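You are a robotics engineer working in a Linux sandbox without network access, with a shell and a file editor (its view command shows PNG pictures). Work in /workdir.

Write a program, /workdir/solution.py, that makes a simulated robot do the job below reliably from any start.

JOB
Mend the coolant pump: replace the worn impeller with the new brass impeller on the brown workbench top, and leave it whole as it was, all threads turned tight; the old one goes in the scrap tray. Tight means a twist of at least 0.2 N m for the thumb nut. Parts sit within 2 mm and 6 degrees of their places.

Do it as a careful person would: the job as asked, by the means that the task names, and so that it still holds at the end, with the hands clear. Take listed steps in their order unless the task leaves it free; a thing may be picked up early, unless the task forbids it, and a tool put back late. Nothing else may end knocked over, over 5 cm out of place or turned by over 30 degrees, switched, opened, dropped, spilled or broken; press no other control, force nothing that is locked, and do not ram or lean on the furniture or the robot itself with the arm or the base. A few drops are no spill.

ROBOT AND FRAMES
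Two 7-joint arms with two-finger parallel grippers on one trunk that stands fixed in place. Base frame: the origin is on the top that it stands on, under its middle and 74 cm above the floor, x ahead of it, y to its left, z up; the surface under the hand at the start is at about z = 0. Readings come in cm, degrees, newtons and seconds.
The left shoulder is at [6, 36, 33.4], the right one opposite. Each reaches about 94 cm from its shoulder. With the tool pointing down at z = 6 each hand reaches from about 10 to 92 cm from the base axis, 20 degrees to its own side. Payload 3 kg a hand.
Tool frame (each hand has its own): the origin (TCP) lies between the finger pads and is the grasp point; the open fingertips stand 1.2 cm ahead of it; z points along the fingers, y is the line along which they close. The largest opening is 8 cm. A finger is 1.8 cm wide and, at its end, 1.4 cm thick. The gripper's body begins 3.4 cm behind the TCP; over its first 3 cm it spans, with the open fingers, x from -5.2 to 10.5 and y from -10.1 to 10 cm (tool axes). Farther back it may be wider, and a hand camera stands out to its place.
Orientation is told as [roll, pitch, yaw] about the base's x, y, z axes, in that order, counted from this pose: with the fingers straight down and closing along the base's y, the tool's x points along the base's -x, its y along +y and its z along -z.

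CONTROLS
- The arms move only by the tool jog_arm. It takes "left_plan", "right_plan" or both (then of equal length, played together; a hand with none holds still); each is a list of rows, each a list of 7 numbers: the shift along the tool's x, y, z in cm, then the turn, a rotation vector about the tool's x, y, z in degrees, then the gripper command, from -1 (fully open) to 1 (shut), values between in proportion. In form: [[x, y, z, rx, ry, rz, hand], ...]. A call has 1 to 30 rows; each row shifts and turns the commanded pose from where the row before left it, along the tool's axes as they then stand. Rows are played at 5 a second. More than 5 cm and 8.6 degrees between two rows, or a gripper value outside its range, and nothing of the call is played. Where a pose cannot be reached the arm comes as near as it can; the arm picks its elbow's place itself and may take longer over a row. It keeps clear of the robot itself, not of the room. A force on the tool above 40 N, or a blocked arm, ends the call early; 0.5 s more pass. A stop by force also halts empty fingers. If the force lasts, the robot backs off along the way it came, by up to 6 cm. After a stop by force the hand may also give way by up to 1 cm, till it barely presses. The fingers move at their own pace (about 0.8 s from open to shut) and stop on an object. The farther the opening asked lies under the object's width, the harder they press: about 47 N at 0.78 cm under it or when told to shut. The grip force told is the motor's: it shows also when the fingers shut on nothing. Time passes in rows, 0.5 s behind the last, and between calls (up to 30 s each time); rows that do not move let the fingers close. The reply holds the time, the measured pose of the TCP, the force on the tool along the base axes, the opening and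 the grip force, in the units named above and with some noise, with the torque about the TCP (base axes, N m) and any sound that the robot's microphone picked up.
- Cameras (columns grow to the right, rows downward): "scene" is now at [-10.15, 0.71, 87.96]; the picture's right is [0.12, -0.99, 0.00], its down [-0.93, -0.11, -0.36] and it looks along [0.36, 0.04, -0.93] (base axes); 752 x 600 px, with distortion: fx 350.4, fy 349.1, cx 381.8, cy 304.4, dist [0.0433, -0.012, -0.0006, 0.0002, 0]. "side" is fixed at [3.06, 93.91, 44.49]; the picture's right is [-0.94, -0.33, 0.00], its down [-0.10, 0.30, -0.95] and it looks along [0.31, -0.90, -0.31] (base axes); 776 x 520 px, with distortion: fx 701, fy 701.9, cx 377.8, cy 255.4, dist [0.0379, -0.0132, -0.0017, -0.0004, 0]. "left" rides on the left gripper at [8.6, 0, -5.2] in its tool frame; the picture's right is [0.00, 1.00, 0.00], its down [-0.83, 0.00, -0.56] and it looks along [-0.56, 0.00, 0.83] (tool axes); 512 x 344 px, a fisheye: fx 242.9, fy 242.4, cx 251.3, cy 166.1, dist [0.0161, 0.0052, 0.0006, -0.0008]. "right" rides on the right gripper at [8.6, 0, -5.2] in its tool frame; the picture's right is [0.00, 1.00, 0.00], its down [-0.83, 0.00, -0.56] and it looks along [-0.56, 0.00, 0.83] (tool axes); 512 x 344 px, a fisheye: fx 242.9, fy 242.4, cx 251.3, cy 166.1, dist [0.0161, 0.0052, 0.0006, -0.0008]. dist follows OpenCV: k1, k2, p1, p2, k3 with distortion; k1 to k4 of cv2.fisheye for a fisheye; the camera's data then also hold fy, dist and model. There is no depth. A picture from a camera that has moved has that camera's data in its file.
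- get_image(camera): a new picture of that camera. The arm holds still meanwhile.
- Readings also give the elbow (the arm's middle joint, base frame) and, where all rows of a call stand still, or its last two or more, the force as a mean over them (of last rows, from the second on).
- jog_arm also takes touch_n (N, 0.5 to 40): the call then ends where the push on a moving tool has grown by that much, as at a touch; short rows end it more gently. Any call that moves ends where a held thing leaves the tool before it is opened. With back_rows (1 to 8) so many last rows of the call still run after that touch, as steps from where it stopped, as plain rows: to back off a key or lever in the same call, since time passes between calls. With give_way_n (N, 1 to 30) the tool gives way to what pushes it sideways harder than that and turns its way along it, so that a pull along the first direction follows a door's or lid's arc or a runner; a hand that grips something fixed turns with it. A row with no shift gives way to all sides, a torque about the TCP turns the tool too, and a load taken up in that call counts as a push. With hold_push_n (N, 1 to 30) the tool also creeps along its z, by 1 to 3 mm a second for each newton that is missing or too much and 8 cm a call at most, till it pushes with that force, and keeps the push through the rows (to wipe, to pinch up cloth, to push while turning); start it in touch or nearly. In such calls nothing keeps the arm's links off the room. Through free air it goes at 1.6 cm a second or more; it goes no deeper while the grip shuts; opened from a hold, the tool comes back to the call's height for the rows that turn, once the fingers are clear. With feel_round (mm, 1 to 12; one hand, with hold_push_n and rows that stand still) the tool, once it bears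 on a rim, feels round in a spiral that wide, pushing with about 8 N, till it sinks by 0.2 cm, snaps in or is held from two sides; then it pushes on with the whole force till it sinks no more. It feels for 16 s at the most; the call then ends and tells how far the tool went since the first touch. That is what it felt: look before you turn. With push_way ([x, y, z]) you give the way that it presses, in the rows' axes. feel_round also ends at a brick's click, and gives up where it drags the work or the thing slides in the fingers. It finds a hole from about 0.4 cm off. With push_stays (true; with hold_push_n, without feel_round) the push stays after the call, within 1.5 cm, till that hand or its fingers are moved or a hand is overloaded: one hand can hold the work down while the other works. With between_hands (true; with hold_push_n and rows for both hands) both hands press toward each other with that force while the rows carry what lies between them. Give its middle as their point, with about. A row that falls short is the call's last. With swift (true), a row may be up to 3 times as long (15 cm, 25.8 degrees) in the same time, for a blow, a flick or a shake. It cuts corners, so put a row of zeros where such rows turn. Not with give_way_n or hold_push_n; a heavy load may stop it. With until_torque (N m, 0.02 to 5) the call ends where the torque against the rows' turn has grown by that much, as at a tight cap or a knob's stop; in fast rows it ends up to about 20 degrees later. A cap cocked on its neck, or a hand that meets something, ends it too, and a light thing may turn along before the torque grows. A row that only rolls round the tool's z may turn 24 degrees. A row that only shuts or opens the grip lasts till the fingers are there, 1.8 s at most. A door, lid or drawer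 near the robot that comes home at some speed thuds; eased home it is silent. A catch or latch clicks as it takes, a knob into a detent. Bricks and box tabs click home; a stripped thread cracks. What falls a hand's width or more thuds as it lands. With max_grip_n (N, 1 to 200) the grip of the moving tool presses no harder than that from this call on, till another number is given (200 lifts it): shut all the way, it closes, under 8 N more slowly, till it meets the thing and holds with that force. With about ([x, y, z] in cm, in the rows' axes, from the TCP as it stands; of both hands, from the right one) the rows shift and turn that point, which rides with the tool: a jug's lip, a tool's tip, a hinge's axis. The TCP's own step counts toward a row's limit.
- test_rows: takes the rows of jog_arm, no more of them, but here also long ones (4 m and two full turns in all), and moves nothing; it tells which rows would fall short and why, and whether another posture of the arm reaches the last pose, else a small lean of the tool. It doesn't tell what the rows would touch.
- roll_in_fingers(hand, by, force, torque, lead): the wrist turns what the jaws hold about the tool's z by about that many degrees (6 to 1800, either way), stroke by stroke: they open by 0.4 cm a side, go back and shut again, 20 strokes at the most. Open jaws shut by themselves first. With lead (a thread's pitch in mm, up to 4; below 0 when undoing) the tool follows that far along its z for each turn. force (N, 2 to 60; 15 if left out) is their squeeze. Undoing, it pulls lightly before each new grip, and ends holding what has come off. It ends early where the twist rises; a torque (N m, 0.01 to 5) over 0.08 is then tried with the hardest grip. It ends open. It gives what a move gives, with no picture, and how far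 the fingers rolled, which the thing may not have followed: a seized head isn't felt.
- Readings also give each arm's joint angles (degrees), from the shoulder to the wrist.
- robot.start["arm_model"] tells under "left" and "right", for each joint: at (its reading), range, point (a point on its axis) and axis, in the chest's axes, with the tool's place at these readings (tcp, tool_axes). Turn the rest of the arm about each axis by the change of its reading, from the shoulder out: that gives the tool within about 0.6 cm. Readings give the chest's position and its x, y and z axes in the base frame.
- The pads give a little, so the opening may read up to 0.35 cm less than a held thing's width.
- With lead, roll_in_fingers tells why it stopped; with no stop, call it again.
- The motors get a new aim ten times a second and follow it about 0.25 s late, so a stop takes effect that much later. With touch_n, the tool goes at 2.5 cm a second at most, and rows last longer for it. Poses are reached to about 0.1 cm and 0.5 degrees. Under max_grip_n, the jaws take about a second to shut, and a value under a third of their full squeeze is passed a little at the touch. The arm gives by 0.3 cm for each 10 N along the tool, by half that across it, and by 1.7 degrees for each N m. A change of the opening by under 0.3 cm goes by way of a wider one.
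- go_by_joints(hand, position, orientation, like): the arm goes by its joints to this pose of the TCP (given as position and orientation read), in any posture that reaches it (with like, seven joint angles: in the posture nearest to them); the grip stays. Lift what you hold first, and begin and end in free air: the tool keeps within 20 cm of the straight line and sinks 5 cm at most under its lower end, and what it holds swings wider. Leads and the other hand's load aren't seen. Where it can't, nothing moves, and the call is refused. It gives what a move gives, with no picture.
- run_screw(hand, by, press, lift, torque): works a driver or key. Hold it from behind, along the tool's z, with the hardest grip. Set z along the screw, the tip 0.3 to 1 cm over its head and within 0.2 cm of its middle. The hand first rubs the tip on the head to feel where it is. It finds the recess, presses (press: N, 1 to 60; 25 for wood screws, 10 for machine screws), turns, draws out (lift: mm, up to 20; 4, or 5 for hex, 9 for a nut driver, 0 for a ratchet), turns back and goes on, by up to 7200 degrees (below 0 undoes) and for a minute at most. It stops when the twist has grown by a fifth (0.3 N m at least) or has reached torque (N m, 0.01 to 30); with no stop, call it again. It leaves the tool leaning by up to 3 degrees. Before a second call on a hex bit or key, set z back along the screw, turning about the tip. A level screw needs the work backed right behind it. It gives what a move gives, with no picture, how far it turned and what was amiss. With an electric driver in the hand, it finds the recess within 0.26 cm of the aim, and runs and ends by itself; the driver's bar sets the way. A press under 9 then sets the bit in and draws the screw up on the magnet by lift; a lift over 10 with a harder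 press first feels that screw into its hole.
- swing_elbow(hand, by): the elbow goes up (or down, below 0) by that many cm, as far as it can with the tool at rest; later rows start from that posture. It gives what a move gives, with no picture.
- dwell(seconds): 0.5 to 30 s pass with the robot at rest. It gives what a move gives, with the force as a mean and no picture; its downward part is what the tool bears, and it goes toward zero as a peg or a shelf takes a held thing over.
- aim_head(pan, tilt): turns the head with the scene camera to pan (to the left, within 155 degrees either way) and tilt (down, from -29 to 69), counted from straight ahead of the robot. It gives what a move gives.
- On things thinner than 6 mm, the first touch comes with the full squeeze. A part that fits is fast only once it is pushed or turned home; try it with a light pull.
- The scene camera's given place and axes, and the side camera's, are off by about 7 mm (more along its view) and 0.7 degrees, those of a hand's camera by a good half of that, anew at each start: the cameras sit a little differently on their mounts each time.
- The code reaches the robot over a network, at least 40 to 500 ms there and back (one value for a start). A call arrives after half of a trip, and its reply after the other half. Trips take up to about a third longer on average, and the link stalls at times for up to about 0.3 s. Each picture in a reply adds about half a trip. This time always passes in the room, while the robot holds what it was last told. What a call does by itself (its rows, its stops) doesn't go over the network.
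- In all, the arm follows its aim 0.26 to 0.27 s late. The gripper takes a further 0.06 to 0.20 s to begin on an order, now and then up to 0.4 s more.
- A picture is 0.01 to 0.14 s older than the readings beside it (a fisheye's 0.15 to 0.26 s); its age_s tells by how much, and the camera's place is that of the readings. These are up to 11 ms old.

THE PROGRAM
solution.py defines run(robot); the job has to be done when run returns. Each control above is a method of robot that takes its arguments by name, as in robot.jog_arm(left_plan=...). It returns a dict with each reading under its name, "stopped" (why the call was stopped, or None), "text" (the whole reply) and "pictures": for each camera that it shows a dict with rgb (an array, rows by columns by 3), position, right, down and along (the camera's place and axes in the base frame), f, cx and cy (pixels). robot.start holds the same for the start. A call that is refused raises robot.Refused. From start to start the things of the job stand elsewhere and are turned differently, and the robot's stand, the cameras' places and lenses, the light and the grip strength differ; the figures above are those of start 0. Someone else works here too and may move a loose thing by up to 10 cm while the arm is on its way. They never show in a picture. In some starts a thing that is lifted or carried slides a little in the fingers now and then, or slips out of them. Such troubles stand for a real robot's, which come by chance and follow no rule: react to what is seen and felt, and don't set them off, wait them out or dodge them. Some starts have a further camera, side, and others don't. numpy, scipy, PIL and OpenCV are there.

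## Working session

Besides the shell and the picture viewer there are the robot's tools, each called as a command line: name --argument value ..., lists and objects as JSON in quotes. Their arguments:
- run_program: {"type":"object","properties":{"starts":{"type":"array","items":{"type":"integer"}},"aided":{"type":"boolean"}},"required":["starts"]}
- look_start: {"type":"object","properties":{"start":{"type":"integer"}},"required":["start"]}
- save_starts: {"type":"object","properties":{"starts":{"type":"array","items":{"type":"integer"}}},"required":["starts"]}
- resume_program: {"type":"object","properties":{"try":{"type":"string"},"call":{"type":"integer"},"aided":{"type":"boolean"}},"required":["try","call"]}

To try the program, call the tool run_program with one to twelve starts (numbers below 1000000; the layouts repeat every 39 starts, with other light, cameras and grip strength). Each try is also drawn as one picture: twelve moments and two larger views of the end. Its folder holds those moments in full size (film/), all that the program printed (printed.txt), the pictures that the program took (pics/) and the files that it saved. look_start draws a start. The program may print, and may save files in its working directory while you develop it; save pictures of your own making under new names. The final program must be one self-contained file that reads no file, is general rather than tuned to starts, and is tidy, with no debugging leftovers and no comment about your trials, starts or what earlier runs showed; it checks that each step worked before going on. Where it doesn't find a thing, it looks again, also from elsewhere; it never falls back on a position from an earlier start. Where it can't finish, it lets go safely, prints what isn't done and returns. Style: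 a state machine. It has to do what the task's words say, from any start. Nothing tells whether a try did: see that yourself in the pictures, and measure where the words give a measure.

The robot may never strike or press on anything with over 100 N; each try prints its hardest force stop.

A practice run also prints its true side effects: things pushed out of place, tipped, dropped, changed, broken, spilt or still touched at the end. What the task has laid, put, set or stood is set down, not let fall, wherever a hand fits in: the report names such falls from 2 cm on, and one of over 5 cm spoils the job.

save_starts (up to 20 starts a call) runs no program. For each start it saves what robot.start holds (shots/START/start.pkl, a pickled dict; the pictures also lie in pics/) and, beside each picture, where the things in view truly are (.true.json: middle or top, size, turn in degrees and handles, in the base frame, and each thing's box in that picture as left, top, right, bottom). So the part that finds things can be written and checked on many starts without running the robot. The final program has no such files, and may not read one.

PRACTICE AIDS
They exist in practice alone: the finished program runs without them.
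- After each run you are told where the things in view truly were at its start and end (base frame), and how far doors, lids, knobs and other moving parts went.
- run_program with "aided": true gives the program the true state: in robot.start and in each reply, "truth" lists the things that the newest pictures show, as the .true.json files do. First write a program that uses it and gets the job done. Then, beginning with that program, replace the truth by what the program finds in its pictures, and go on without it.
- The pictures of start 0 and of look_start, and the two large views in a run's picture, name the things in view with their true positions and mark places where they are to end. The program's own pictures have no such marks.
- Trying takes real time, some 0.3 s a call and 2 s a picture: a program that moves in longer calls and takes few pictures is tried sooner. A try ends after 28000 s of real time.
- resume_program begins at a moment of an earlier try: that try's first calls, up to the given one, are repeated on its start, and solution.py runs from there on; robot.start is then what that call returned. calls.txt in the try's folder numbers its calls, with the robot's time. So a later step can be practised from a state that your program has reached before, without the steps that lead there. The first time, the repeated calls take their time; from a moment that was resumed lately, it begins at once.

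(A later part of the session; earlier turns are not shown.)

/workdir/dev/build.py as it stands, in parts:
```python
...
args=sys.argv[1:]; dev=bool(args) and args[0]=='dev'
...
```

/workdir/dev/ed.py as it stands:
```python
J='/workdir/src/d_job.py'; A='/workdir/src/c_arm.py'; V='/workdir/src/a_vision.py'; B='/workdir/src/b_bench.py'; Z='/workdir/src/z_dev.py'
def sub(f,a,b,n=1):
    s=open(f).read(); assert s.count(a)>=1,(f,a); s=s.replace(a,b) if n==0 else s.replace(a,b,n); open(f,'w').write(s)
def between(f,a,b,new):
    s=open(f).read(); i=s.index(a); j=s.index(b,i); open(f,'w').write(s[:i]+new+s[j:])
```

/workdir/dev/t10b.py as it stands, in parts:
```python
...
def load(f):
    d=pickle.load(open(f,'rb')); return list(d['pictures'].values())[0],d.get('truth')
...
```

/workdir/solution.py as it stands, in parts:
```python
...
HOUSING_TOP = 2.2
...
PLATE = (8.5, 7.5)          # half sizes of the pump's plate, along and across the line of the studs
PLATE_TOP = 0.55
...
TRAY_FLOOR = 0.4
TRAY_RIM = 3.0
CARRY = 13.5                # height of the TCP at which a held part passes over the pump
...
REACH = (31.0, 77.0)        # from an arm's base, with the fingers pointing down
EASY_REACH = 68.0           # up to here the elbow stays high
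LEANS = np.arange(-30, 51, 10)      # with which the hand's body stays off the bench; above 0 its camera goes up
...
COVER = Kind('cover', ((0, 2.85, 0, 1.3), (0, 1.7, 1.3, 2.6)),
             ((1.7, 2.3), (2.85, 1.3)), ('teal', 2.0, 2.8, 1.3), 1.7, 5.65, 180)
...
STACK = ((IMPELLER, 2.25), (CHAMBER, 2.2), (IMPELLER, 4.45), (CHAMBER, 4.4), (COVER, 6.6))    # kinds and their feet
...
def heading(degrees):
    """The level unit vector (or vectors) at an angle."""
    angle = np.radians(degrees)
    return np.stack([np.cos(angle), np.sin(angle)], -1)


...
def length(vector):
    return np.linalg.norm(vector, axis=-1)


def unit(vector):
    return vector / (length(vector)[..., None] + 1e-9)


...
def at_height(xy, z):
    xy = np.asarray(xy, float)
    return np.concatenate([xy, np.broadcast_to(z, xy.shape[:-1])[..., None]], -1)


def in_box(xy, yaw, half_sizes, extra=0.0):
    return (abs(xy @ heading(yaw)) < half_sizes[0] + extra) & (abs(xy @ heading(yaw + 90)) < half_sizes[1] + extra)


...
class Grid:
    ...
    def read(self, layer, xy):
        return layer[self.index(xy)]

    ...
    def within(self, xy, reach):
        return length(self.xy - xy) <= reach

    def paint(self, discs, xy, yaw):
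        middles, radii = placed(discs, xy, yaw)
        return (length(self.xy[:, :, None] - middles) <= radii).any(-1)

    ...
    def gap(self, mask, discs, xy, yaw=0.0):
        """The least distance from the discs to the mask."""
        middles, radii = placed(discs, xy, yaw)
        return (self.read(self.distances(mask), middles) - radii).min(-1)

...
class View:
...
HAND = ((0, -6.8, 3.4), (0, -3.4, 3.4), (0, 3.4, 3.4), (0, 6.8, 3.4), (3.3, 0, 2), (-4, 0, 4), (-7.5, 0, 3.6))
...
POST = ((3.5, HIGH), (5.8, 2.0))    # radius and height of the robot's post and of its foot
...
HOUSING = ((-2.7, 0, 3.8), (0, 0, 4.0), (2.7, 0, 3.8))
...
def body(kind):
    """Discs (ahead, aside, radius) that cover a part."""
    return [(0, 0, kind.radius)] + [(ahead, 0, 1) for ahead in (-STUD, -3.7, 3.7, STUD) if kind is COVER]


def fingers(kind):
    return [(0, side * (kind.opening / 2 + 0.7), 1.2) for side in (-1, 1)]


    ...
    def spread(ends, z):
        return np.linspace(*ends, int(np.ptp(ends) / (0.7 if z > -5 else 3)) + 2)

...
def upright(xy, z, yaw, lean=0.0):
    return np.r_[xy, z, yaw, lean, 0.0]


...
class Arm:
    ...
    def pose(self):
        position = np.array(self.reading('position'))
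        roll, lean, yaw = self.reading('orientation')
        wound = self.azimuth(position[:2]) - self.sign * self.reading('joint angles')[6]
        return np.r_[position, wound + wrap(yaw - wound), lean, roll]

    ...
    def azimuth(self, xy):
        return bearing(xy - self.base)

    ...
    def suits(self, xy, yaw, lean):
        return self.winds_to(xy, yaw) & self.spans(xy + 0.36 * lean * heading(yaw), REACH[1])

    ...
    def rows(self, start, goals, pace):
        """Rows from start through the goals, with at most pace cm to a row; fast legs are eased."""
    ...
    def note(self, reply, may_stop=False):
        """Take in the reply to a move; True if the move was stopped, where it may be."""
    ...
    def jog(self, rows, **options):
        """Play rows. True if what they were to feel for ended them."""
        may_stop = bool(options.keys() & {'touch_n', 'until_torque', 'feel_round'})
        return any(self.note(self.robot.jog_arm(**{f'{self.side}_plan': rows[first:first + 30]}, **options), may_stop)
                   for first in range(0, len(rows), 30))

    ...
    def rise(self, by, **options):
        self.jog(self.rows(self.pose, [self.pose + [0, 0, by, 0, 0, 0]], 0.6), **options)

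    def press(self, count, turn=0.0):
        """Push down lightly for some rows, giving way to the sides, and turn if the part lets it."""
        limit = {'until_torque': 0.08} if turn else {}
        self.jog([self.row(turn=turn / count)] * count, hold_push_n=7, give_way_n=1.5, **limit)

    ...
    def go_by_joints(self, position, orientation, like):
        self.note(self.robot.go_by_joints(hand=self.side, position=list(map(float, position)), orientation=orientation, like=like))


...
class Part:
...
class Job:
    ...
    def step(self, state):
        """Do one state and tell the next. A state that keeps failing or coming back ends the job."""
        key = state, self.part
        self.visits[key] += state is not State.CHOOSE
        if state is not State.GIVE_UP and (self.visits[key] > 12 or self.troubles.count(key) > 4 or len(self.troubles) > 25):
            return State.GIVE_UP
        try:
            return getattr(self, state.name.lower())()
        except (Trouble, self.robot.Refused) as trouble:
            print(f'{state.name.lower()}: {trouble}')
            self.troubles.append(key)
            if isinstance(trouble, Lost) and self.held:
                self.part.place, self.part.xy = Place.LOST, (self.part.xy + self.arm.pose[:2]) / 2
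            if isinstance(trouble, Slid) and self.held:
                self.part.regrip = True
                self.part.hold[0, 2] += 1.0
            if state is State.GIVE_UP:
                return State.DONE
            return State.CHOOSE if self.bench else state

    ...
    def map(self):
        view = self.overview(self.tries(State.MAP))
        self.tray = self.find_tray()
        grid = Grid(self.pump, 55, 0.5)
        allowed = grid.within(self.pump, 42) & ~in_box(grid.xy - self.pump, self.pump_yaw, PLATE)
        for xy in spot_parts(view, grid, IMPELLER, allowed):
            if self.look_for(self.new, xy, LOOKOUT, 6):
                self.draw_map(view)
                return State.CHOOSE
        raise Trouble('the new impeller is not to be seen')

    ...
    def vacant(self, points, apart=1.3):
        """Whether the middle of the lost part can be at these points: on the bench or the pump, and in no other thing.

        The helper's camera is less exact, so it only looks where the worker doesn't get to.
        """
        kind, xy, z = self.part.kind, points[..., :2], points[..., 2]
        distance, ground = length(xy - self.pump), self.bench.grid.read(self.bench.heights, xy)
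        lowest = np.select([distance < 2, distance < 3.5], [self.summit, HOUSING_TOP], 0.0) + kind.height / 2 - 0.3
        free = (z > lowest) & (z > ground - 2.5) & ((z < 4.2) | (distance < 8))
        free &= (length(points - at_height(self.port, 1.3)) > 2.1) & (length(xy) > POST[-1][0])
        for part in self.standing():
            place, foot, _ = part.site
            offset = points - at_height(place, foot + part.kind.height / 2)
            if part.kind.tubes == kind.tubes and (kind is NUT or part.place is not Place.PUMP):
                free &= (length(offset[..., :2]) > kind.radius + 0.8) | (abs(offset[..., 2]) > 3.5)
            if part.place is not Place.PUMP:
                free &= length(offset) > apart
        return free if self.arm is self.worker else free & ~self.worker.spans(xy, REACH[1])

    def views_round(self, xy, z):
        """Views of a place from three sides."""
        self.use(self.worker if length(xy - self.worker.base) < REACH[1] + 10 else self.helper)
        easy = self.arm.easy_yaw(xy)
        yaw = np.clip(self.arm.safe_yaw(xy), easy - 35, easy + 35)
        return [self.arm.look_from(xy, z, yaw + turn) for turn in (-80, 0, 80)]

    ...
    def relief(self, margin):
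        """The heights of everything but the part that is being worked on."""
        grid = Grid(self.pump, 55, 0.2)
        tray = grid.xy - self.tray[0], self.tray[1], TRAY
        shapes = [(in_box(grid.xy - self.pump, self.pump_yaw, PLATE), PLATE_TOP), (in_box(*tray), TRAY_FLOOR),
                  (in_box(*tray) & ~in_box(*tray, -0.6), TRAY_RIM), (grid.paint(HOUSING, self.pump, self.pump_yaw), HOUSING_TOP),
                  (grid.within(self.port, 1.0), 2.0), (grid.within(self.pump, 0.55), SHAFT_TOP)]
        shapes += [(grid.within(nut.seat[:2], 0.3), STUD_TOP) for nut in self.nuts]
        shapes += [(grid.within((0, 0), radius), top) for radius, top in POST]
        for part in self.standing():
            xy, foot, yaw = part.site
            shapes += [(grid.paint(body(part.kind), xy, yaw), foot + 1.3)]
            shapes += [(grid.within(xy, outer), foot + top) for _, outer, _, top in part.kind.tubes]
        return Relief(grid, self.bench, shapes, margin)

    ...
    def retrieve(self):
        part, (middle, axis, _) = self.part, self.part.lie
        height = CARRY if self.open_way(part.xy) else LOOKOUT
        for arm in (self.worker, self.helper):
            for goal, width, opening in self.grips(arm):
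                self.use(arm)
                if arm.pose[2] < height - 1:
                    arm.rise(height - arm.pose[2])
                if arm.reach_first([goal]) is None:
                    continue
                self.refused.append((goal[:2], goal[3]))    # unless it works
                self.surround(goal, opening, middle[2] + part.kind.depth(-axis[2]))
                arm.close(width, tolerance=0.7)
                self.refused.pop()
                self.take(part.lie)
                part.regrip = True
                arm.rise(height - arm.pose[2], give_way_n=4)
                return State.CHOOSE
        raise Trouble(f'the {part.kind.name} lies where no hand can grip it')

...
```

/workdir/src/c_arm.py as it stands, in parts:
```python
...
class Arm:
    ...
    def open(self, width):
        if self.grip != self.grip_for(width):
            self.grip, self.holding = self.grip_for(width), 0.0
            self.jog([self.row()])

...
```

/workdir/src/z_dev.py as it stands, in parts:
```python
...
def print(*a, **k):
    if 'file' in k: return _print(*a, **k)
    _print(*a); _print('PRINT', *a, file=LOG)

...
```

```bash
cd /workdir/runs; grep -n "^== RETRIEVE" 038_start38/log.txt | tail -5; n=$(grep -n "^TAKE right" 038_start38/log.txt | tail -1 | cut -d: -f1); sed -n "$((n-22)),$((n+10))p" 038_start38/log.txt | cut -c1-330
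```

```text
723:== RETRIEVE thumb nut call 624 t 1130.8 cpu 114
1124:== RETRIEVE thumb nut call 976 t 1620.4 cpu 208
1503:== RETRIEVE thumb nut call 1306 t 2126.5 cpu 302
  1343 test 5 row 4, 5 (row 4: the arm would meet the other arm; short by 9.6 cm and 0.0 degrees; another posture of the arm reaches the last pose)
  1344 test 7 row 6, 7 (row 6: the arm would meet the other arm; short by 10.0 cm and 0.0 degrees; another posture of the arm reaches the last pose)
  1345 test 5 row 3, 4, 5 (row 3: the arm would meet the robot's body; short by 1.2 cm and 2.0 degrees; another posture of the arm reaches the last pose)
  1346 test 8 row 6, 7, 8 (row 6: the arm would meet the robot's body; short by 1.4 cm and 0.0 degrees; another posture of the arm reaches the last pose)
  1347 test 5 row 4, 5 (row 4: the arm would meet the robot's body; short by 14.9 cm and 0.0 degrees; no clear posture reaches the last pose from here; it does with
  1348 test 8 row 7, 8 (row 7: the arm would meet the robot's body; short by 15.1 cm and 0.0 degrees; no clear posture reaches the last pose from here; it does with
  1349 test 5 row 4, 5 (row 4: the arm would meet the other arm; short by 11.0 cm and 0.0 degrees; another posture of the arm reaches the last pose)
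  1350 test 8 row 7, 8 (row 7: the arm would meet the other arm; short by 11.0 cm and 0.0 degrees; another posture of the arm reaches the last pose)
  1351 test 5 row 4, 5 (row 4: the arm would meet the other arm; short by 9.6 cm and 0.0 degrees; another posture of the arm reaches the last pose)
  1352 test 7 row 6, 7 (row 6: the arm would meet the other arm; short by 10.0 cm and 0.0 degrees; another posture of the arm reaches the last pose)
  1353 test 5 row 3, 4, 5 (row 3: the arm would meet the robot's body; short by 1.2 cm and 2.0 degrees; another posture of the arm reaches the last pose)
  1354 test 8 row 6, 7, 8 (row 6: the arm would meet the robot's body; short by 1.4 cm and 0.0 degrees; another posture of the arm reaches the last pose)
  1355 test 5 row 5 (row 5: the arm would meet the other arm; short by 10.8 cm and 0.0 degrees; another posture of the arm reaches the last pose)
  1356 test 7 None
  1357 t2159.8 jog_30  [3.79, 10.26, 23.49] [0.2, 19.9, 70.1] F [0.8, -0.8, 0.4] Tz -0.01 gap 3.99 0.1 el [7, -26, 64] J [54, 4, 37]  
  1358 t2161.4 jog_5  [3.61, 10.39, 13.8] [0.2, 20.0, 70.1] F [0.2, 0.3, -0.6] Tz 0.0 gap 3.99 0.1 el [10, -20, 62] J [56, 16, 35]  
  1359 t2162.7 jog_1  [3.65, 10.38, 13.8] [0.2, 20.0, 70.1] F [-0.15, 0.21, -0.15] Tz -0.01 gap 3.85 0.0 el [11, -21, 62] J [56, 16, 35]  
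  1360 t2167.9 jog_20 touch=4 [3.91, 10.3, 4.1] [-0.3, 19.9, 70.0] F [-0.2, 0.3, -0.4] Tz 0.01 gap 3.85 0.0 el [8, -15, 58] J [81, 27, 10]  
  1361 t2168.7 jog_1  [3.98, 10.46, 4.1] [0.2, 19.9, 70.1] F [0.5, 0.3, -0.3] Tz 0.03 gap 3.85 0.1 el [8, -14, 58] J [80, 27, 10]  
  1362 t2169.7 jog_1  [3.88, 10.55, 4.21] [-0.1, 19.9, 69.6] F [0.1, -0.9, 0.3] Tz -0.06 gap 3.85 0.1 el [8, -15, 58] J [81, 27, 10]  
  1363 t2172.1 jog_9 touch=4 [3.91, 10.51, 1.66] [-0.1, 20.0, 69.8] F [0.0, -0.1, -0.2] Tz -0.02 gap 3.85 0.0 el [8, -13, 56] J [81, 30, 9]  
  1364 t2173.1 jog_1 max_g=60 [3.91, 10.51, 1.66] [-0.1, 20.0, 69.8] F [0.08, -0.1, 0.28] Tz -0.01 gap 2.61 46.1 el [8, -13, 56] J [81, 30, 9]  
TAKE right [ 3.91 10.51  1.66 69.8  20.   -0.1 ] [0.34 0.   0.56] [-0.88  0.34 -0.32] 2.61
  1365 t2176.5 jog_30  [3.89, 10.48, 9.5] [-0.1, 20.0, 69.7] F [0.1, 0.4, -0.6] Tz 0.0 gap 2.61 46.2 el [8, -18, 61] J [79, 19, 11]  right hand out of reach, approached as far as the arm can: row 14 (row 14: the arm would meet the robot's body; short by 0.4 cm and 0.0 degrees)
  1366 t2177.3 jog_18  [3.88, 10.48, 9.48] [-0.1, 20.0, 69.8] F [0.2, -0.3, -0.3] Tz 0.0 gap 2.61 46.3 el [8, -18, 61] J [79, 19, 11]  right hand out of reach, approached as far as the arm can: row 1 (row 1: the arm would meet the robot's body; short by 0.6 cm and 0.0 degrees)
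== STAND_UP thumb nut call 1366 t 2177.3 cpu 303
  1367 test 5 row 1 (row 1: the arm would meet the other arm; short by 4.1 cm and 0.0 degrees; another posture of the arm reaches the last pose)
  1368 test 10 row 1 (row 1: the arm would meet the other arm; short by 4.1 cm and 0.0 degrees; another posture of the arm reaches the last pose)
  1369 test 5 row 1, 5 (row 1: the arm would meet the other arm; short by 4.1 cm and 0.0 degrees; another posture of the arm reaches the last pose)
  1370 test 9 row 1, 9 (row 1: the arm would meet the other arm; short by 4.1 cm and 0.0 degrees; another posture of the arm reaches the last pose)
  1371 test 5 row 1, 5 (row 1: the arm would meet the other arm; short by 4.1 cm and 0.0 degrees; another posture of the arm reaches the last pose)
  1372 test 9 row 1, 9 (row 1: the arm would meet the other arm; short by 4.1 cm and 0.0 degrees; another posture of the arm reaches the last pose)
  1373 test 5 row 1, 4, 5 (row 1: the arm would meet the other arm; short by 4.1 cm and 0.0 degrees; another posture of the arm reaches the last pose)
```

```bash
cd /workdir/dev; cat > t40.py <<'E'
import json,glob,numpy as np
for s in range(39):
    T={}
    for f in glob.glob(f'/workdir/shots/{s}/pics/*.true.json')+glob.glob(f'/workdir/shots/{s}/*.true.json'):
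        d=json.load(open(f)); L=d if isinstance(d,list) else d.get('things',d)
        for t in L:
            if 'centre' in t: T.setdefault(t['name'],[]).append(np.array(t['centre'][:2]))
    if 'suction cover' not in T: print(s,'no cover',list(T)); continue
    p=T['suction cover'][0]
    far=lambda n:round(max(np.linalg.norm(c-p) for c in T[n]),1) if n in T else None
    print(s,p,far('brass impeller'),far('scrap tray'))
E
python t40.py | awk '{printf "%s | ", $0} END {print ""}'; cat build.py
```

```text
0 [22.5 20. ] 14.0 None | 1 [ 30.1 -19.4] 17.8 31.3 | 2 [ 22.5 -10. ] 18.8 22.9 | 3 [ 30.  -19.5] 19.3 28.3 | 4 [ 30.  -19.5] 14.2 31.5 | 5 [ 27.5 -15. ] 14.4 21.2 | 6 [ 27.5 -15. ] 17.2 25.6 | 7 [ 22.5 -10. ] 13.0 27.8 | 8 [ 30.1 -19.4] 14.9 24.9 | 9 [ 30.  -19.5] 23.5 19.6 | 10 [ 30.1 -19.4] 24.1 22.4 | 11 [ 27.5 -15. ] 20.3 23.7 | 12 [ 27.5 -20. ] 22.8 32.9 | 13 [ 22.5 -20. ] 23.7 19.0 | 14 [ 27.5 -15. ] 20.2 23.7 | 15 [ 30.  -19.5] 15.1 31.5 | 16 [ 30.  -19.5] 15.7 30.0 | 17 [ 27.5 -15. ] 19.3 24.2 | 18 [ 27.5 -20. ] 15.5 26.0 | 19 [ 27.5 -20. ] 16.7 21.6 | 20 [ 27.5 -15. ] 17.4 21.7 | 21 [ 27.5 -25. ] 26.3 24.3 | 22 [ 27.5 -15. ] 24.5 21.0 | 23 [ 27.5 -20. ] 22.3 23.7 | 24 [ 30.  -19.5] 19.0 28.0 | 25 [ 27.5 -15. ] 14.3 19.2 | 26 [ 27.5 -15. ] 23.2 26.6 | 27 [ 30.  -19.5] 19.2 31.8 | 28 [ 27.5 -15. ] 14.9 None | 29 [ 22.5 -25. ] 17.5 33.0 | 30 [ 30.  -19.5] 24.1 31.3 | 31 [ 27.5 -15. ] 20.6 30.5 | 32 [ 27.5 -20. ] 22.4 26.3 | 33 [ 30.  -19.5] 16.9 21.0 | 34 [ 30.1 -19.4] 16.5 26.7 | 35 [ 30.1 -19.4] 23.8 24.7 | 36 [ 22.5 -20. ] 16.1 23.7 | 37 [ 27.5 -25. ] 16.9 23.7 | 38 [ 30.  -19.5] 14.4 30.7 | 
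import sys,glob
args=sys.argv[1:]; dev=bool(args) and args[0]=='dev'
out=''
for f in sorted(glob.glob('/workdir/src/*.py')):
    if 'z_dev' in f and not dev: continue
    out+=open(f).read().split('#---\n',1)[-1]
for a in args[1:]:
    if '/' in a: out=out.replace('RESUME = None',f'RESUME = "{a}"')
    else: out=out.replace('MODE = None',f'MODE = "{a}"')
compile(out,'solution.py','exec'); open('/workdir/solution.py','w').write(out); print(len(out.split('\n')),'lines')
```

```bash
cd /workdir/dev; cp -r ../src ../my/src_0640; cat > e50.py <<'E'
from ed import *
sub(V,"""EASY_REACH = 68.0 ""","""ROAM = 38.0                 # from the pump: farther out, the hand may meet a wall
EASY_REACH = 68.0 """)
sub(J,"allowed = grid.within(self.pump, 42) &","allowed = grid.within(self.pump, ROAM) &")
sub(J,"""        \"\"\"Views of a place from three sides.\"\"\"
""","""        \"\"\"Views of a place from three sides.\"\"\"
        xy = self.pump + min(length(xy - self.pump), ROAM) * unit(xy - self.pump)
""")
sub(J,"""        free &= (length(points - at_height(self.port, 1.3)) > 2.1) & (length(xy) > POST[-1][0])
""","""        free &= (length(points - at_height(self.port, 1.3)) > 2.1) & (length(xy) > POST[-1][0]) & (distance < ROAM + 10)
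""")
sub(J,"""                arm.rise(height - arm.pose[2], give_way_n=4)
""","""                arm.lift(height)
""")
sub(A,"""    def press(self, count""","""    def lift(self, height):
        \"\"\"Draw a part up and out; where the robot's own body stops the arm, go on from farther ahead.\"\"\"
        self.rise(height - self.pose[2], give_way_n=4)
        if CARRY / 3 < self.pose[2] < height - 1 and self.pose[0] < 12:
            self.jog(self.rows(self.pose, [np.r_[12, self.pose[1:]]], 1))
            self.rise(height - self.pose[2])

    def press(self, count""")
sub(J,"except (Trouble, self.robot.Refused) as trouble:","except (Trouble, ValueError, self.robot.Refused) as trouble:")
E
PYTHONPATH=.:$PYTHONPATH python e50.py; cd ..; python dev/build.py; awk 'length>130' solution.py | wc -l; awk 'length>120' solution.py | wc -l
cat > dev/unused.py <<'E'
import ast,re,collections
src=open('/workdir/solution.py').read(); tree=ast.parse(src)
words=collections.Counter(re.findall(r'[A-Za-z_]\w*',src))
for n in ast.walk(tree):
    names=[]
    if isinstance(n,(ast.FunctionDef,ast.ClassDef)): names=[n.name]
    if isinstance(n,ast.Name) and isinstance(n.ctx,ast.Store): names=[n.id]
    if isinstance(n,ast.Attribute) and isinstance(n.ctx,ast.Store): names=[n.attr]
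    if isinstance(n,ast.alias): names=[n.asname or n.name]
    for m in names:
        if words[m]<2 and m.upper() not in words: print('once',m)
for f in ast.walk(tree):
    if isinstance(f,ast.FunctionDef):
        st={x.id for x in ast.walk(f) if isinstance(x,ast.Name) and isinstance(x.ctx,ast.Store)}|{a.arg for a in f.args.args}
        ld={x.id for x in ast.walk(f) if isinstance(x,ast.Name) and isinstance(x.ctx,ast.Load)}
        u=st-ld-{'_','self'}
        if u: print(f.name,'unused',u)
E
python dev/unused.py; grep -n -i -E "start [0-9]|trial|earlier run|debug|truth|TODO" solution.py
```

```text
1794 lines
3
30
```

```bash
cd /workdir; awk 'length>125 {print FILENAME": "FNR": "length": "$0}' src/[a-d]_*.py
```

```text
src/b_bench.py: 35: 127:     return np.array([(x, side * y, z) for xs, ys, z in faces for x, y, side in product(spread(xs, z), spread(ys, z), (-1, 1))])
src/b_bench.py: 78: 131:             roomy = np.minimum(self.grid.gap(swept, body(kind), *options), self.grid.gap(solid, fingers(kind), *options)) >= margin
src/c_arm.py: 89: 126:             begin, end = (np.r_[length(pose[:2] - self.base), self.azimuth(pose[:2]), pose[2:]] for pose in (poses[-1], goal))
src/c_arm.py: 303: 131:         self.note(self.robot.go_by_joints(hand=self.side, position=list(map(float, position)), orientation=orientation, like=like))
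src/d_job.py: 197: 127:         self.stack = [Part(kind, upright(self.pump, foot + kind.grip, self.pump_yaw if kind is COVER else askew), xy=self.pump)
src/d_job.py: 473: 135:                 if arm.suits(xy, yaw, lean) and self.bench.grid.gap(self.bench.fixed, HAND, xy + 0.1 * lean * heading(yaw), yaw) > 0.3]
src/d_job.py: 725: 129:                   (in_box(*tray) & ~in_box(*tray, -0.6), TRAY_RIM), (grid.paint(HOUSING, self.pump, self.pump_yaw), HOUSING_TOP),
```

```bash
cd /workdir/dev; cat > e51.py <<'E'
from ed import *
sub(B,"""    return np.array([(x, side * y, z) for xs, ys, z in faces for x, y, side in product(spread(xs, z), spread(ys, z), (-1, 1))])""",
"""    return np.array([(x, side * y, z) for xs, ys, z in faces
                     for x, y, side in product(spread(xs, z), spread(ys, z), (-1, 1))])""")
sub(B,"""            roomy = np.minimum(self.grid.gap(swept, body(kind), *options), self.grid.gap(solid, fingers(kind), *options)) >= margin
""","""            room = np.minimum(self.grid.gap(swept, body(kind), *options), self.grid.gap(solid, fingers(kind), *options))
            roomy = room >= margin
""")
sub(A,"""            begin, end = (np.r_[length(pose[:2] - self.base), self.azimuth(pose[:2]), pose[2:]] for pose in (poses[-1], goal))""",
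"""            begin, end = (np.r_[length(pose[:2] - self.base), self.azimuth(pose[:2]), pose[2:]]
                          for pose in (poses[-1], goal))""")
sub(A,"""        self.note(self.robot.go_by_joints(hand=self.side, position=list(map(float, position)), orientation=orientation, like=like))""",
"""        position = list(map(float, position))
        self.note(self.robot.go_by_joints(hand=self.side, position=position, orientation=orientation, like=like))""")
sub(J,"""        self.stack = [Part(kind, upright(self.pump, foot + kind.grip, self.pump_yaw if kind is COVER else askew), xy=self.pump)
                      for kind, foot in STACK]""","""        self.stack = [Part(kind, upright(self.pump, foot + kind.grip, self.pump_yaw if kind is COVER else askew),
                           xy=self.pump) for kind, foot in STACK]""")
sub(J,"""                if arm.suits(xy, yaw, lean) and self.bench.grid.gap(self.bench.fixed, HAND, xy + 0.1 * lean * heading(yaw), yaw) > 0.3]""",
"""                if arm.suits(xy, yaw, lean)
                and self.bench.grid.gap(self.bench.fixed, HAND, xy + 0.1 * lean * heading(yaw), yaw) > 0.3]""")
sub(J,"""        shapes = [(in_box(grid.xy - self.pump, self.pump_yaw, PLATE), PLATE_TOP), (in_box(*tray), TRAY_FLOOR),
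                  (in_box(*tray) & ~in_box(*tray, -0.6), TRAY_RIM), (grid.paint(HOUSING, self.pump, self.pump_yaw), HOUSING_TOP),
""","""        shapes = [(in_box(*tray), TRAY_FLOOR), (in_box(*tray) & ~in_box(*tray, -0.6), TRAY_RIM),
                  (in_box(grid.xy - self.pump, self.pump_yaw, PLATE), PLATE_TOP),
                  (grid.paint(HOUSING, self.pump, self.pump_yaw), HOUSING_TOP),
""")
E
PYTHONPATH=.:$PYTHONPATH python e51.py; cd ..; python dev/build.py; python dev/unused.py; python -c "import solution"; cp solution.py my/clean_A.py
```

```text
1800 lines
```

run_program --starts '[101,102,103,104,105,106,107,108,109,110,111,112]' --aided false

```text
start 101: the program ran to its end; ended at 1153 s after 552 calls; force stops 0; side effects: none; picture: runs/039_start101/film.png
truly, at the start (base frame, cm): brass impeller middle [29.0, 2.2, 0.9], turned 85.0 degrees; stage chamber middle [27.5, -20.0, 3.5], turned -90.0 degrees; stage chamber middle [27.5, -20.0, 5.6], turned -90.0 degrees; suction cover middle [27.5, -20.0, 7.9], turned -90.0 degrees; thumb nut middle [27.5, -14.8, 8.7], turned -90.0 degrees; thumb nut middle [27.5, -25.2, 8.7], turned -90.0 degrees; scrap top [28.1, -43.7, 0.4], turned -122.0 degrees; pump leaflet middle [58.9, -18.3, 13.3], turned -90.0 degrees; scrap tray middle [28.1, -43.7, 1.5], turned -122.0 degrees
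truly, at the end (base frame, cm): brass impeller middle [27.5, -20.0, 3.1], turned -35.0 degrees; stage chamber middle [27.5, -20.0, 3.5], turned -90.0 degrees; stage chamber middle [27.5, -20.0, 5.6], turned -90.0 degrees; suction cover middle [27.5, -19.9, 7.9], turned -90.0 degrees; thumb nut middle [27.5, -14.8, 8.7], turned 50.0 degrees; thumb nut middle [27.5, -25.2, 8.6], turned 136.0 degrees; worn impeller middle [28.3, -41.1, 1.3], turned 165.0 degrees; scrap top [28.1, -43.7, 0.4], turned -122.0 degrees
park: the part has left the fingers
park: the part has left the fingers
lift_off: the part has left the fingers
fit: the part has left the fingers
The pump is mended, and the worn impeller lies in the scrap tray.

start 102: the program ran to its end; ended at 979 s after 480 calls; force stops 0; side effects: none; picture: runs/039_start102/film.png
truly, at the start (base frame, cm): brass impeller middle [11.0, -20.3, 0.9], turned 155.0 degrees; stage chamber middle [30.0, -19.5, 3.5], turned -45.0 degrees; stage chamber middle [30.0, -19.5, 5.6], turned -45.0 degrees; suction cover middle [30.0, -19.5, 7.9], turned -45.0 degrees; thumb nut middle [26.4, -15.8, 8.7], turned -45.0 degrees; thumb nut middle [33.7, -23.1, 8.7], turned -45.0 degrees; scrap top [48.3, -40.7, 0.4], turned -35.0 degrees; pump leaflet middle [52.9, 4.4, 13.3], turned -28.0 degrees; electric motor middle [80.8, -17.9, 5.6], turned -65.0 degrees; scrap tray middle [48.3, -40.7, 1.5], turned -35.0 degrees
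truly, at the end (base frame, cm): brass impeller middle [30.0, -19.4, 3.1], turned -167.0 degrees; stage chamber middle [30.1, -19.5, 3.4], turned -46.0 degrees; stage chamber middle [30.1, -19.4, 5.6], turned -46.0 degrees; suction cover middle [30.1, -19.4, 7.9], turned -45.0 degrees; thumb nut middle [26.4, -15.8, 8.7], turned -53.0 degrees; thumb nut middle [33.7, -23.1, 8.7], turned 138.0 degrees; worn impeller middle [48.1, -40.7, 1.3], turned -31.0 degrees; scrap top [48.3, -40.6, 0.4], turned -35.0 degrees; pump leaflet middle [52.9, 4.4, 13.3], turned -28.0 degrees
The pump is mended, and the worn impeller lies in the scrap tray.

start 103: the program ran to its end; ended at 952 s after 478 calls; force stops 0; side effects: none; picture: runs/039_start103/film.png
truly, at the start (base frame, cm): brass impeller middle [25.5, -0.8, 0.9], turned -168.0 degrees; stage chamber middle [27.5, -15.0, 3.5], turned -90.0 degrees; stage chamber middle [27.5, -15.0, 5.6], turned -90.0 degrees; suction cover middle [27.5, -15.0, 7.9], turned -90.0 degrees; thumb nut middle [27.5, -9.8, 8.7], turned -90.0 degrees; thumb nut middle [27.5, -20.2, 8.7], turned -90.0 degrees; scrap top [27.1, -34.2, 0.4], turned -81.0 degrees; pump leaflet middle [59.0, -5.4, 13.3], turned -84.0 degrees; electric motor middle [64.5, -49.8, 5.6], turned -110.0 degrees; scrap tray middle [27.1, -34.2, 1.5], turned -81.0 degrees
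truly, at the end (base frame, cm): brass impeller middle [27.5, -15.0, 3.1], turned 89.0 degrees; stage chamber middle [27.5, -15.0, 3.4], turned -89.0 degrees; stage chamber middle [27.5, -15.0, 5.6], turned -81.0 degrees; suction cover middle [27.5, -15.0, 7.9], turned -91.0 degrees; thumb nut middle [27.5, -9.8, 8.7], turned -55.0 degrees; thumb nut middle [27.5, -20.2, 8.7], turned -34.0 degrees; worn impeller middle [27.0, -34.2, 1.3], turned -140.0 degrees; scrap top [27.1, -34.2, 0.4], turned -81.0 degrees
pick: the fingers shut to 0.0 cm instead of 2.62 cm
The pump is mended, and the worn impeller lies in the scrap tray.

start 104: the program ran to its end; ended at 1010 s after 530 calls; force stops 0; side effects: none; picture: runs/039_start104/film.png
truly, at the start (base frame, cm): brass impeller middle [14.8, 4.4, 0.9], turned 141.0 degrees; stage chamber middle [27.5, -15.0, 3.5], turned -90.0 degrees; stage chamber middle [27.5, -15.0, 5.6], turned -90.0 degrees; suction cover middle [27.5, -15.0, 7.9], turned -90.0 degrees; thumb nut middle [27.5, -9.8, 8.7], turned -90.0 degrees; thumb nut middle [27.5, -20.2, 8.7], turned -90.0 degrees; scrap top [31.2, -41.3, 0.4], turned -121.0 degrees; pump leaflet middle [62.4, -15.5, 13.3], turned -102.0 degrees; scrap tray middle [31.2, -41.3, 1.5], turned -121.0 degrees; electric motor middle [64.5, -49.8, 5.6], turned -110.0 degrees
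truly, at the end (base frame, cm): brass impeller middle [27.5, -15.0, 3.1], turned 88.0 degrees; stage chamber middle [27.5, -15.0, 3.5], turned -90.0 degrees; stage chamber middle [27.5, -15.0, 5.6], turned -91.0 degrees; suction cover middle [27.5, -15.0, 7.9], turned -91.0 degrees; thumb nut middle [27.5, -9.8, 8.7], turned 0.0 degrees; thumb nut middle [27.5, -20.2, 8.6], turned -65.0 degrees; worn impeller middle [31.4, -38.6, 1.3], turned 172.0 degrees; scrap top [31.2, -41.3, 0.4], turned -122.0 degrees
pick: the fingers shut to 0.0 cm instead of 1.86 cm
The pump is mended, and the worn impeller lies in the scrap tray.

start 105: the program ran to its end; ended at 982 s after 464 calls; force stops 0; side effects: none; picture: runs/039_start105/film.png
truly, at the start (base frame, cm): brass impeller middle [16.2, -6.1, 0.9], turned 128.0 degrees; stage chamber middle [30.0, -19.5, 3.5], turned -45.0 degrees; stage chamber middle [30.0, -19.5, 5.6], turned -45.0 degrees; suction cover middle [30.0, -19.5, 7.9], turned -45.0 degrees; thumb nut middle [26.4, -15.8, 8.7], turned -45.0 degrees; thumb nut middle [33.7, -23.1, 8.7], turned -45.0 degrees; scrap top [54.5, -39.8, 0.4], turned -71.0 degrees; pump leaflet middle [44.0, 0.6, 13.3], turned -34.0 degrees; scrap tray middle [54.5, -39.8, 1.5], turned -71.0 degrees
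truly, at the end (base frame, cm): brass impeller middle [30.0, -19.5, 3.1], turned 134.0 degrees; stage chamber middle [30.0, -19.4, 3.5], turned -45.0 degrees; stage chamber middle [30.0, -19.4, 5.6], turned -45.0 degrees; suction cover middle [30.0, -19.4, 7.9], turned -46.0 degrees; thumb nut middle [26.4, -15.8, 8.7], turned 14.0 degrees; thumb nut middle [33.7, -23.1, 8.7], turned 112.0 degrees; worn impeller middle [54.4, -39.6, 1.3], turned 1.0 degrees; scrap top [54.6, -39.8, 0.4], turned -71.0 degrees; pump leaflet middle [44.0, 0.6, 13.3], turned -34.0 degrees
The pump is mended, and the worn impeller lies in the scrap tray.

start 106: the program ran to its end; ended at 862 s after 437 calls; force stops 0; side effects: none; picture: runs/039_start106/film.png
truly, at the start (base frame, cm): brass impeller middle [16.7, -4.7, 0.9], turned 6.0 degrees; stage chamber middle [27.5, -15.0, 3.5], turned -90.0 degrees; stage chamber middle [27.5, -15.0, 5.6], turned -90.0 degrees; suction cover middle [27.5, -15.0, 7.9], turned -90.0 degrees; thumb nut middle [27.5, -9.8, 8.7], turned -90.0 degrees; thumb nut middle [27.5, -20.2, 8.7], turned -90.0 degrees; scrap top [24.7, -33.9, 0.4], turned -88.0 degrees; pump leaflet middle [60.4, -12.3, 13.3], turned -105.0 degrees; electric motor middle [64.5, -49.8, 5.6], turned -110.0 degrees; scrap tray middle [24.7, -33.9, 1.5], turned -88.0 degrees; duct tape middle [67.0, -71.0, 2.4], turned -90.0 degrees
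truly, at the end (base frame, cm): brass impeller middle [27.5, -15.0, 3.1], turned 30.0 degrees; stage chamber middle [27.5, -15.0, 3.5], turned -90.0 degrees; stage chamber middle [27.5, -15.0, 5.6], turned -91.0 degrees; suction cover middle [27.5, -15.0, 7.9], turned -91.0 degrees; thumb nut middle [27.5, -9.8, 8.7], turned -17.0 degrees; thumb nut middle [27.5, -20.2, 8.7], turned -95.0 degrees; worn impeller middle [24.7, -33.8, 1.3], turned -138.0 degrees; scrap top [24.8, -34.0, 0.4], turned -88.0 degrees
The pump is mended, and the worn impeller lies in the scrap tray.

start 107: the program ran to its end; ended at 1253 s after 633 calls; force stops 0; side effects: none; picture: runs/039_start107/film.png
truly, at the start (base frame, cm): brass impeller middle [16.0, -8.8, 0.9], turned 82.0 degrees; stage chamber middle [22.5, -25.0, 3.5], turned -90.0 degrees; stage chamber middle [22.5, -25.0, 5.6], turned -90.0 degrees; suction cover middle [22.5, -25.0, 7.9], turned -90.0 degrees; thumb nut middle [22.5, -19.8, 8.7], turned -90.0 degrees; thumb nut middle [22.5, -30.2, 8.7], turned -90.0 degrees; scrap top [33.2, -56.2, 0.4], turned -79.0 degrees; pump leaflet middle [55.1, -20.5, 13.3], turned -91.0 degrees; scrap tray middle [33.2, -56.2, 1.5], turned -79.0 degrees; electric motor middle [59.5, -59.8, 5.6], turned -110.0 degrees
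truly, at the end (base frame, cm): brass impeller middle [22.5, -25.0, 3.1], turned 27.0 degrees; stage chamber middle [22.5, -25.0, 3.4], turned -89.0 degrees; stage chamber middle [22.5, -25.0, 5.6], turned -88.0 degrees; suction cover middle [22.5, -24.9, 7.9], turned -90.0 degrees; thumb nut middle [22.5, -19.8, 8.7], turned -45.0 degrees; thumb nut middle [22.5, -30.2, 8.7], turned -177.0 degrees; worn impeller middle [32.9, -56.6, 1.3], turned 28.0 degrees
pick: the fingers shut to 0.0 cm instead of 5.73 cm
tighten: a thumb nut still turned
The pump is mended, and the worn impeller lies in the scrap tray.

start 108: the program ran to its end; ended at 1033 s after 463 calls; force stops 0; side effects: none; picture: runs/039_start108/film.png
truly, at the start (base frame, cm): brass impeller middle [18.0, 1.4, 0.9], turned 120.0 degrees; stage chamber middle [30.1, -19.4, 3.5], turned -45.0 degrees; stage chamber middle [30.1, -19.4, 5.6], turned -45.0 degrees; suction cover middle [30.1, -19.4, 7.9], turned -45.0 degrees; thumb nut middle [26.4, -15.8, 8.7], turned -45.0 degrees; thumb nut middle [33.7, -23.1, 8.7], turned -45.0 degrees; scrap top [59.5, -30.1, 0.4], turned -40.0 degrees; pump leaflet middle [46.4, 5.0, 13.3], turned -29.0 degrees; electric motor middle [80.8, -17.9, 5.6], turned -65.0 degrees; scrap tray middle [59.5, -30.1, 1.5], turned -40.0 degrees
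truly, at the end (base frame, cm): brass impeller middle [30.1, -19.5, 3.1], turned 135.0 degrees; stage chamber middle [30.0, -19.4, 3.5], turned -45.0 degrees; stage chamber middle [30.0, -19.4, 5.6], turned -45.0 degrees; suction cover middle [30.0, -19.5, 7.9], turned -46.0 degrees; thumb nut middle [26.4, -15.8, 8.7], turned 6.0 degrees; thumb nut middle [33.7, -23.1, 8.6], turned -149.0 degrees; worn impeller middle [59.6, -30.3, 1.3], turned 71.0 degrees; scrap top [59.6, -30.0, 0.4], turned -40.0 degrees; pump leaflet middle [46.4, 5.0, 13.3], turned -29.0 degrees
The pump is mended, and the worn impeller lies in the scrap tray.

start 109: the program ran to its end; ended at 1085 s after 493 calls; force stops 0; side effects: none; picture: runs/039_start109/film.png
truly, at the start (base frame, cm): brass impeller middle [36.4, 3.6, 0.9], turned 63.0 degrees; stage chamber middle [27.5, -15.0, 3.5], turned -90.0 degrees; stage chamber middle [27.5, -15.0, 5.6], turned -90.0 degrees; suction cover middle [27.5, -15.0, 7.9], turned -90.0 degrees; thumb nut middle [27.5, -9.8, 8.7], turned -90.0 degrees; thumb nut middle [27.5, -20.2, 8.7], turned -90.0 degrees; scrap top [32.5, -45.1, 0.4], turned -98.0 degrees; pump leaflet middle [57.4, -12.4, 13.3], turned -87.0 degrees; scrap tray middle [32.5, -45.1, 1.5], turned -98.0 degrees; electric motor middle [64.5, -49.8, 5.6], turned -110.0 degrees
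truly, at the end (base frame, cm): brass impeller middle [27.5, -15.0, 3.1], turned -90.0 degrees; stage chamber middle [27.5, -15.0, 3.5], turned -89.0 degrees; stage chamber middle [27.5, -15.0, 5.6], turned -80.0 degrees; suction cover middle [27.5, -15.0, 7.9], turned -91.0 degrees; thumb nut middle [27.5, -9.8, 8.7], turned -38.0 degrees; thumb nut middle [27.5, -20.2, 8.6], turned -55.0 degrees; worn impeller middle [32.1, -42.2, 1.3], turned 141.0 degrees; scrap top [32.5, -45.1, 0.4], turned -98.0 degrees
fit: the chamber stays 0.3 cm above its seat
The pump is mended, and the worn impeller lies in the scrap tray.

start 110: the program ran to its end; ended at 1564 s after 730 calls; force stops 0; side effects: none; picture: runs/039_start110/film.png
truly, at the start (base frame, cm): brass impeller middle [26.1, 2.4, 0.9], turned 150.0 degrees; stage chamber middle [27.5, -20.0, 3.5], turned -90.0 degrees; stage chamber middle [27.5, -20.0, 5.6], turned -90.0 degrees; suction cover middle [27.5, -20.0, 7.9], turned -90.0 degrees; thumb nut middle [27.5, -14.8, 8.7], turned -90.0 degrees; thumb nut middle [27.5, -25.2, 8.7], turned -90.0 degrees; scrap top [34.4, -45.4, 0.4], turned -84.0 degrees; pump leaflet middle [56.8, -18.9, 13.3], turned -104.0 degrees; electric motor middle [64.5, -54.8, 5.6], turned -110.0 degrees; scrap tray middle [34.4, -45.4, 1.5], turned -84.0 degrees
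truly, at the end (base frame, cm): brass impeller middle [27.5, -20.0, 3.1], turned 29.0 degrees; stage chamber middle [27.5, -20.0, 3.5], turned -90.0 degrees; stage chamber middle [27.5, -19.9, 5.6], turned -90.0 degrees; suction cover middle [27.5, -20.0, 7.9], turned -91.0 degrees; thumb nut middle [27.5, -14.8, 8.7], turned -121.0 degrees; thumb nut middle [27.5, -25.2, 8.6], turned -155.0 degrees; worn impeller middle [32.7, -43.0, 1.3], turned 174.0 degrees; scrap top [34.4, -45.3, 0.4], turned -84.0 degrees
park: the part has left the fingers
fit: the part has left the fingers
fit: the impeller stays 1.5 cm above its seat
fit: the part has left the fingers
fit: the part has left the fingers
The pump is mended, and the worn impeller lies in the scrap tray.

start 111: the program ran to its end; ended at 1253 s after 635 calls; force stops 0; side effects: none; picture: runs/039_start111/film.png
truly, at the start (base frame, cm): brass impeller middle [16.6, -9.2, 0.9], turned -130.0 degrees; stage chamber middle [30.0, -19.5, 3.5], turned -45.0 degrees; stage chamber middle [30.0, -19.5, 5.6], turned -45.0 degrees; suction cover middle [30.0, -19.5, 7.9], turned -45.0 degrees; thumb nut middle [26.4, -15.8, 8.7], turned -45.0 degrees; thumb nut middle [33.7, -23.1, 8.7], turned -45.0 degrees; scrap top [42.2, -36.6, 0.4], turned -30.0 degrees; pump leaflet middle [52.2, -3.6, 13.3], turned -44.0 degrees; scrap tray middle [42.2, -36.6, 1.5], turned -30.0 degrees; electric motor middle [80.8, -17.9, 5.6], turned -65.0 degrees
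truly, at the end (base frame, cm): brass impeller middle [30.0, -19.5, 3.1], turned -49.0 degrees; stage chamber middle [30.1, -19.5, 3.5], turned -45.0 degrees; stage chamber middle [30.1, -19.4, 5.6], turned -45.0 degrees; suction cover middle [30.0, -19.4, 7.9], turned -46.0 degrees; thumb nut middle [26.4, -15.8, 8.7], turned 107.0 degrees; thumb nut middle [33.7, -23.1, 8.7], turned -2.0 degrees; worn impeller middle [42.1, -36.6, 1.3], turned 32.0 degrees; scrap top [42.2, -36.6, 0.4], turned -30.0 degrees
pick: the fingers shut to 0.01 cm instead of 1.86 cm
fit: the part has left the fingers
The pump is mended, and the worn impeller lies in the scrap tray.

start 112: the program ran to its end; ended at 999 s after 472 calls; force stops 0; side effects: none; picture: runs/039_start112/film.png
truly, at the start (base frame, cm): brass impeller middle [21.6, -5.2, 0.9], turned 57.0 degrees; stage chamber middle [30.0, -19.5, 3.5], turned -45.0 degrees; stage chamber middle [30.0, -19.5, 5.6], turned -45.0 degrees; suction cover middle [30.0, -19.5, 7.9], turned -45.0 degrees; thumb nut middle [26.4, -15.8, 8.7], turned -45.0 degrees; thumb nut middle [33.7, -23.1, 8.7], turned -45.0 degrees; scrap top [45.0, -41.6, 0.4], turned -45.0 degrees; pump leaflet middle [53.5, 5.5, 13.3], turned -49.0 degrees; scrap tray middle [45.0, -41.6, 1.5], turned -45.0 degrees; electric motor middle [80.8, -17.9, 5.6], turned -65.0 degrees
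truly, at the end (base frame, cm): brass impeller middle [30.0, -19.4, 3.1], turned 15.0 degrees; stage chamber middle [30.1, -19.4, 3.4], turned -45.0 degrees; stage chamber middle [30.1, -19.4, 5.6], turned -44.0 degrees; suction cover middle [30.0, -19.4, 7.9], turned -46.0 degrees; thumb nut middle [26.4, -15.8, 8.7], turned -126.0 degrees; thumb nut middle [33.7, -23.1, 8.7], turned -20.0 degrees; worn impeller middle [44.9, -41.5, 1.3], turned 27.0 degrees; scrap top [45.1, -41.6, 0.4], turned -45.0 degrees; pump leaflet middle [53.5, 5.5, 13.3], turned -49.0 degrees
The pump is mended, and the worn impeller lies in the scrap tray.
```

View /workdir/runs/039_start110/film.png

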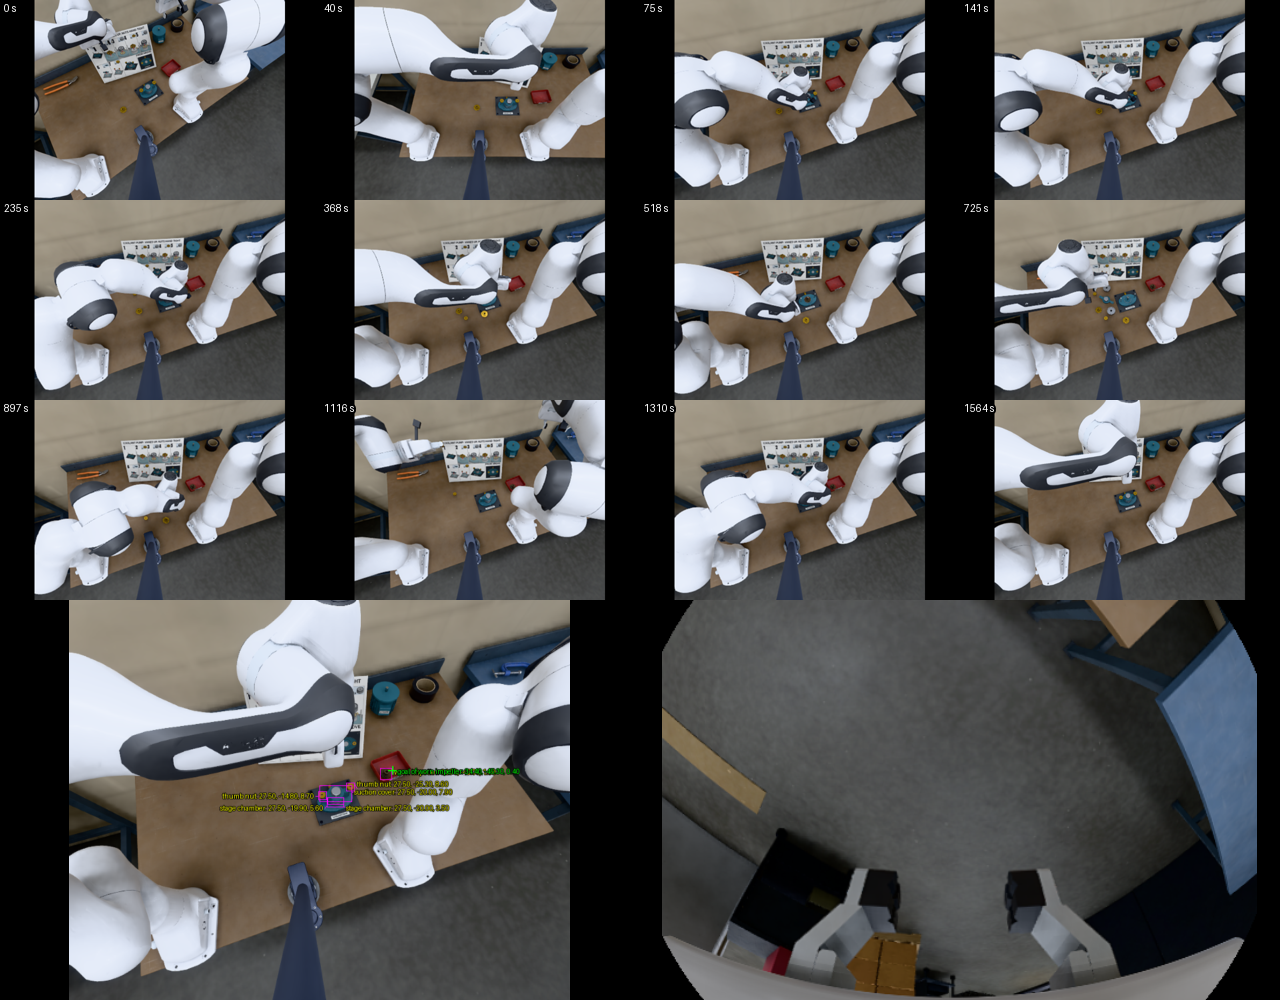

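```bash
cd /workdir/runs/039_start109; ls; ls film pics | head -70; tail -30 calls.txt | cut -c1-260
```

```text
calls.txt
film
film.png
pics
printed.txt
solution.py
film:
00_0s.png
01_34s.png
02_68s.png
03_115s.png
04_170s.png
05_251s.png
06_350s.png
07_488s.png
08_672s.png
09_793s.png
10_930s.png
11_1085s.png

pics:
000_left.json
000_left.png
000_right.json
000_right.png
000_scene.json
000_scene.png
000_side.json
000_side.png
004_scene.json
004_scene.png
013_left.json
013_left.png
018_left.json
018_left.png
023_left.json
023_left.png
028_left.json
028_left.png
034_scene.json
034_scene.png
040_left.json
040_left.png
045_left.json
045_left.png
093_left.json
093_left.png
139_left.json
139_left.png
158_left.json
158_left.png
176_left.json
176_left.png
180_left.json
180_left.png
199_left.json
199_left.png
216_left.json
216_left.png
221_left.json
221_left.png
234_left.json
234_left.png
241_left.json
241_left.png
248_left.json
248_left.png
272_left.json
272_left.png
303_left.json
303_left.png
307_left.json
307_left.png
311_left.json
311_left.png
317_left.json
464 1026.2 s jog_arm
465 1034.2 s jog_arm
466 1037.4 s jog_arm
467 1040.0 s jog_arm
468 1041.2 s jog_arm
469 1041.5 s test_rows
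470 1043.9 s jog_arm
471 1045.7 s jog_arm
472 1047.5 s jog_arm
473 1049.3 s jog_arm
474 1050.5 s jog_arm
475 1051.7 s jog_arm
476 1053.3 s jog_arm
477 1054.7 s jog_arm
478 1057.3 s jog_arm
479 1058.5 s jog_arm
480 1058.8 s test_rows
481 1061.2 s jog_arm
482 1062.6 s jog_arm
483 1064.4 s jog_arm
484 1066.3 s jog_arm
485 1068.5 s jog_arm
486 1069.9 s jog_arm
487 1071.1 s jog_arm
488 1072.7 s jog_arm
489 1073.9 s jog_arm
490 1076.5 s jog_arm
491 1077.7 s jog_arm
492 1078.0 s test_rows
493 1084.6 s jog_arm
```

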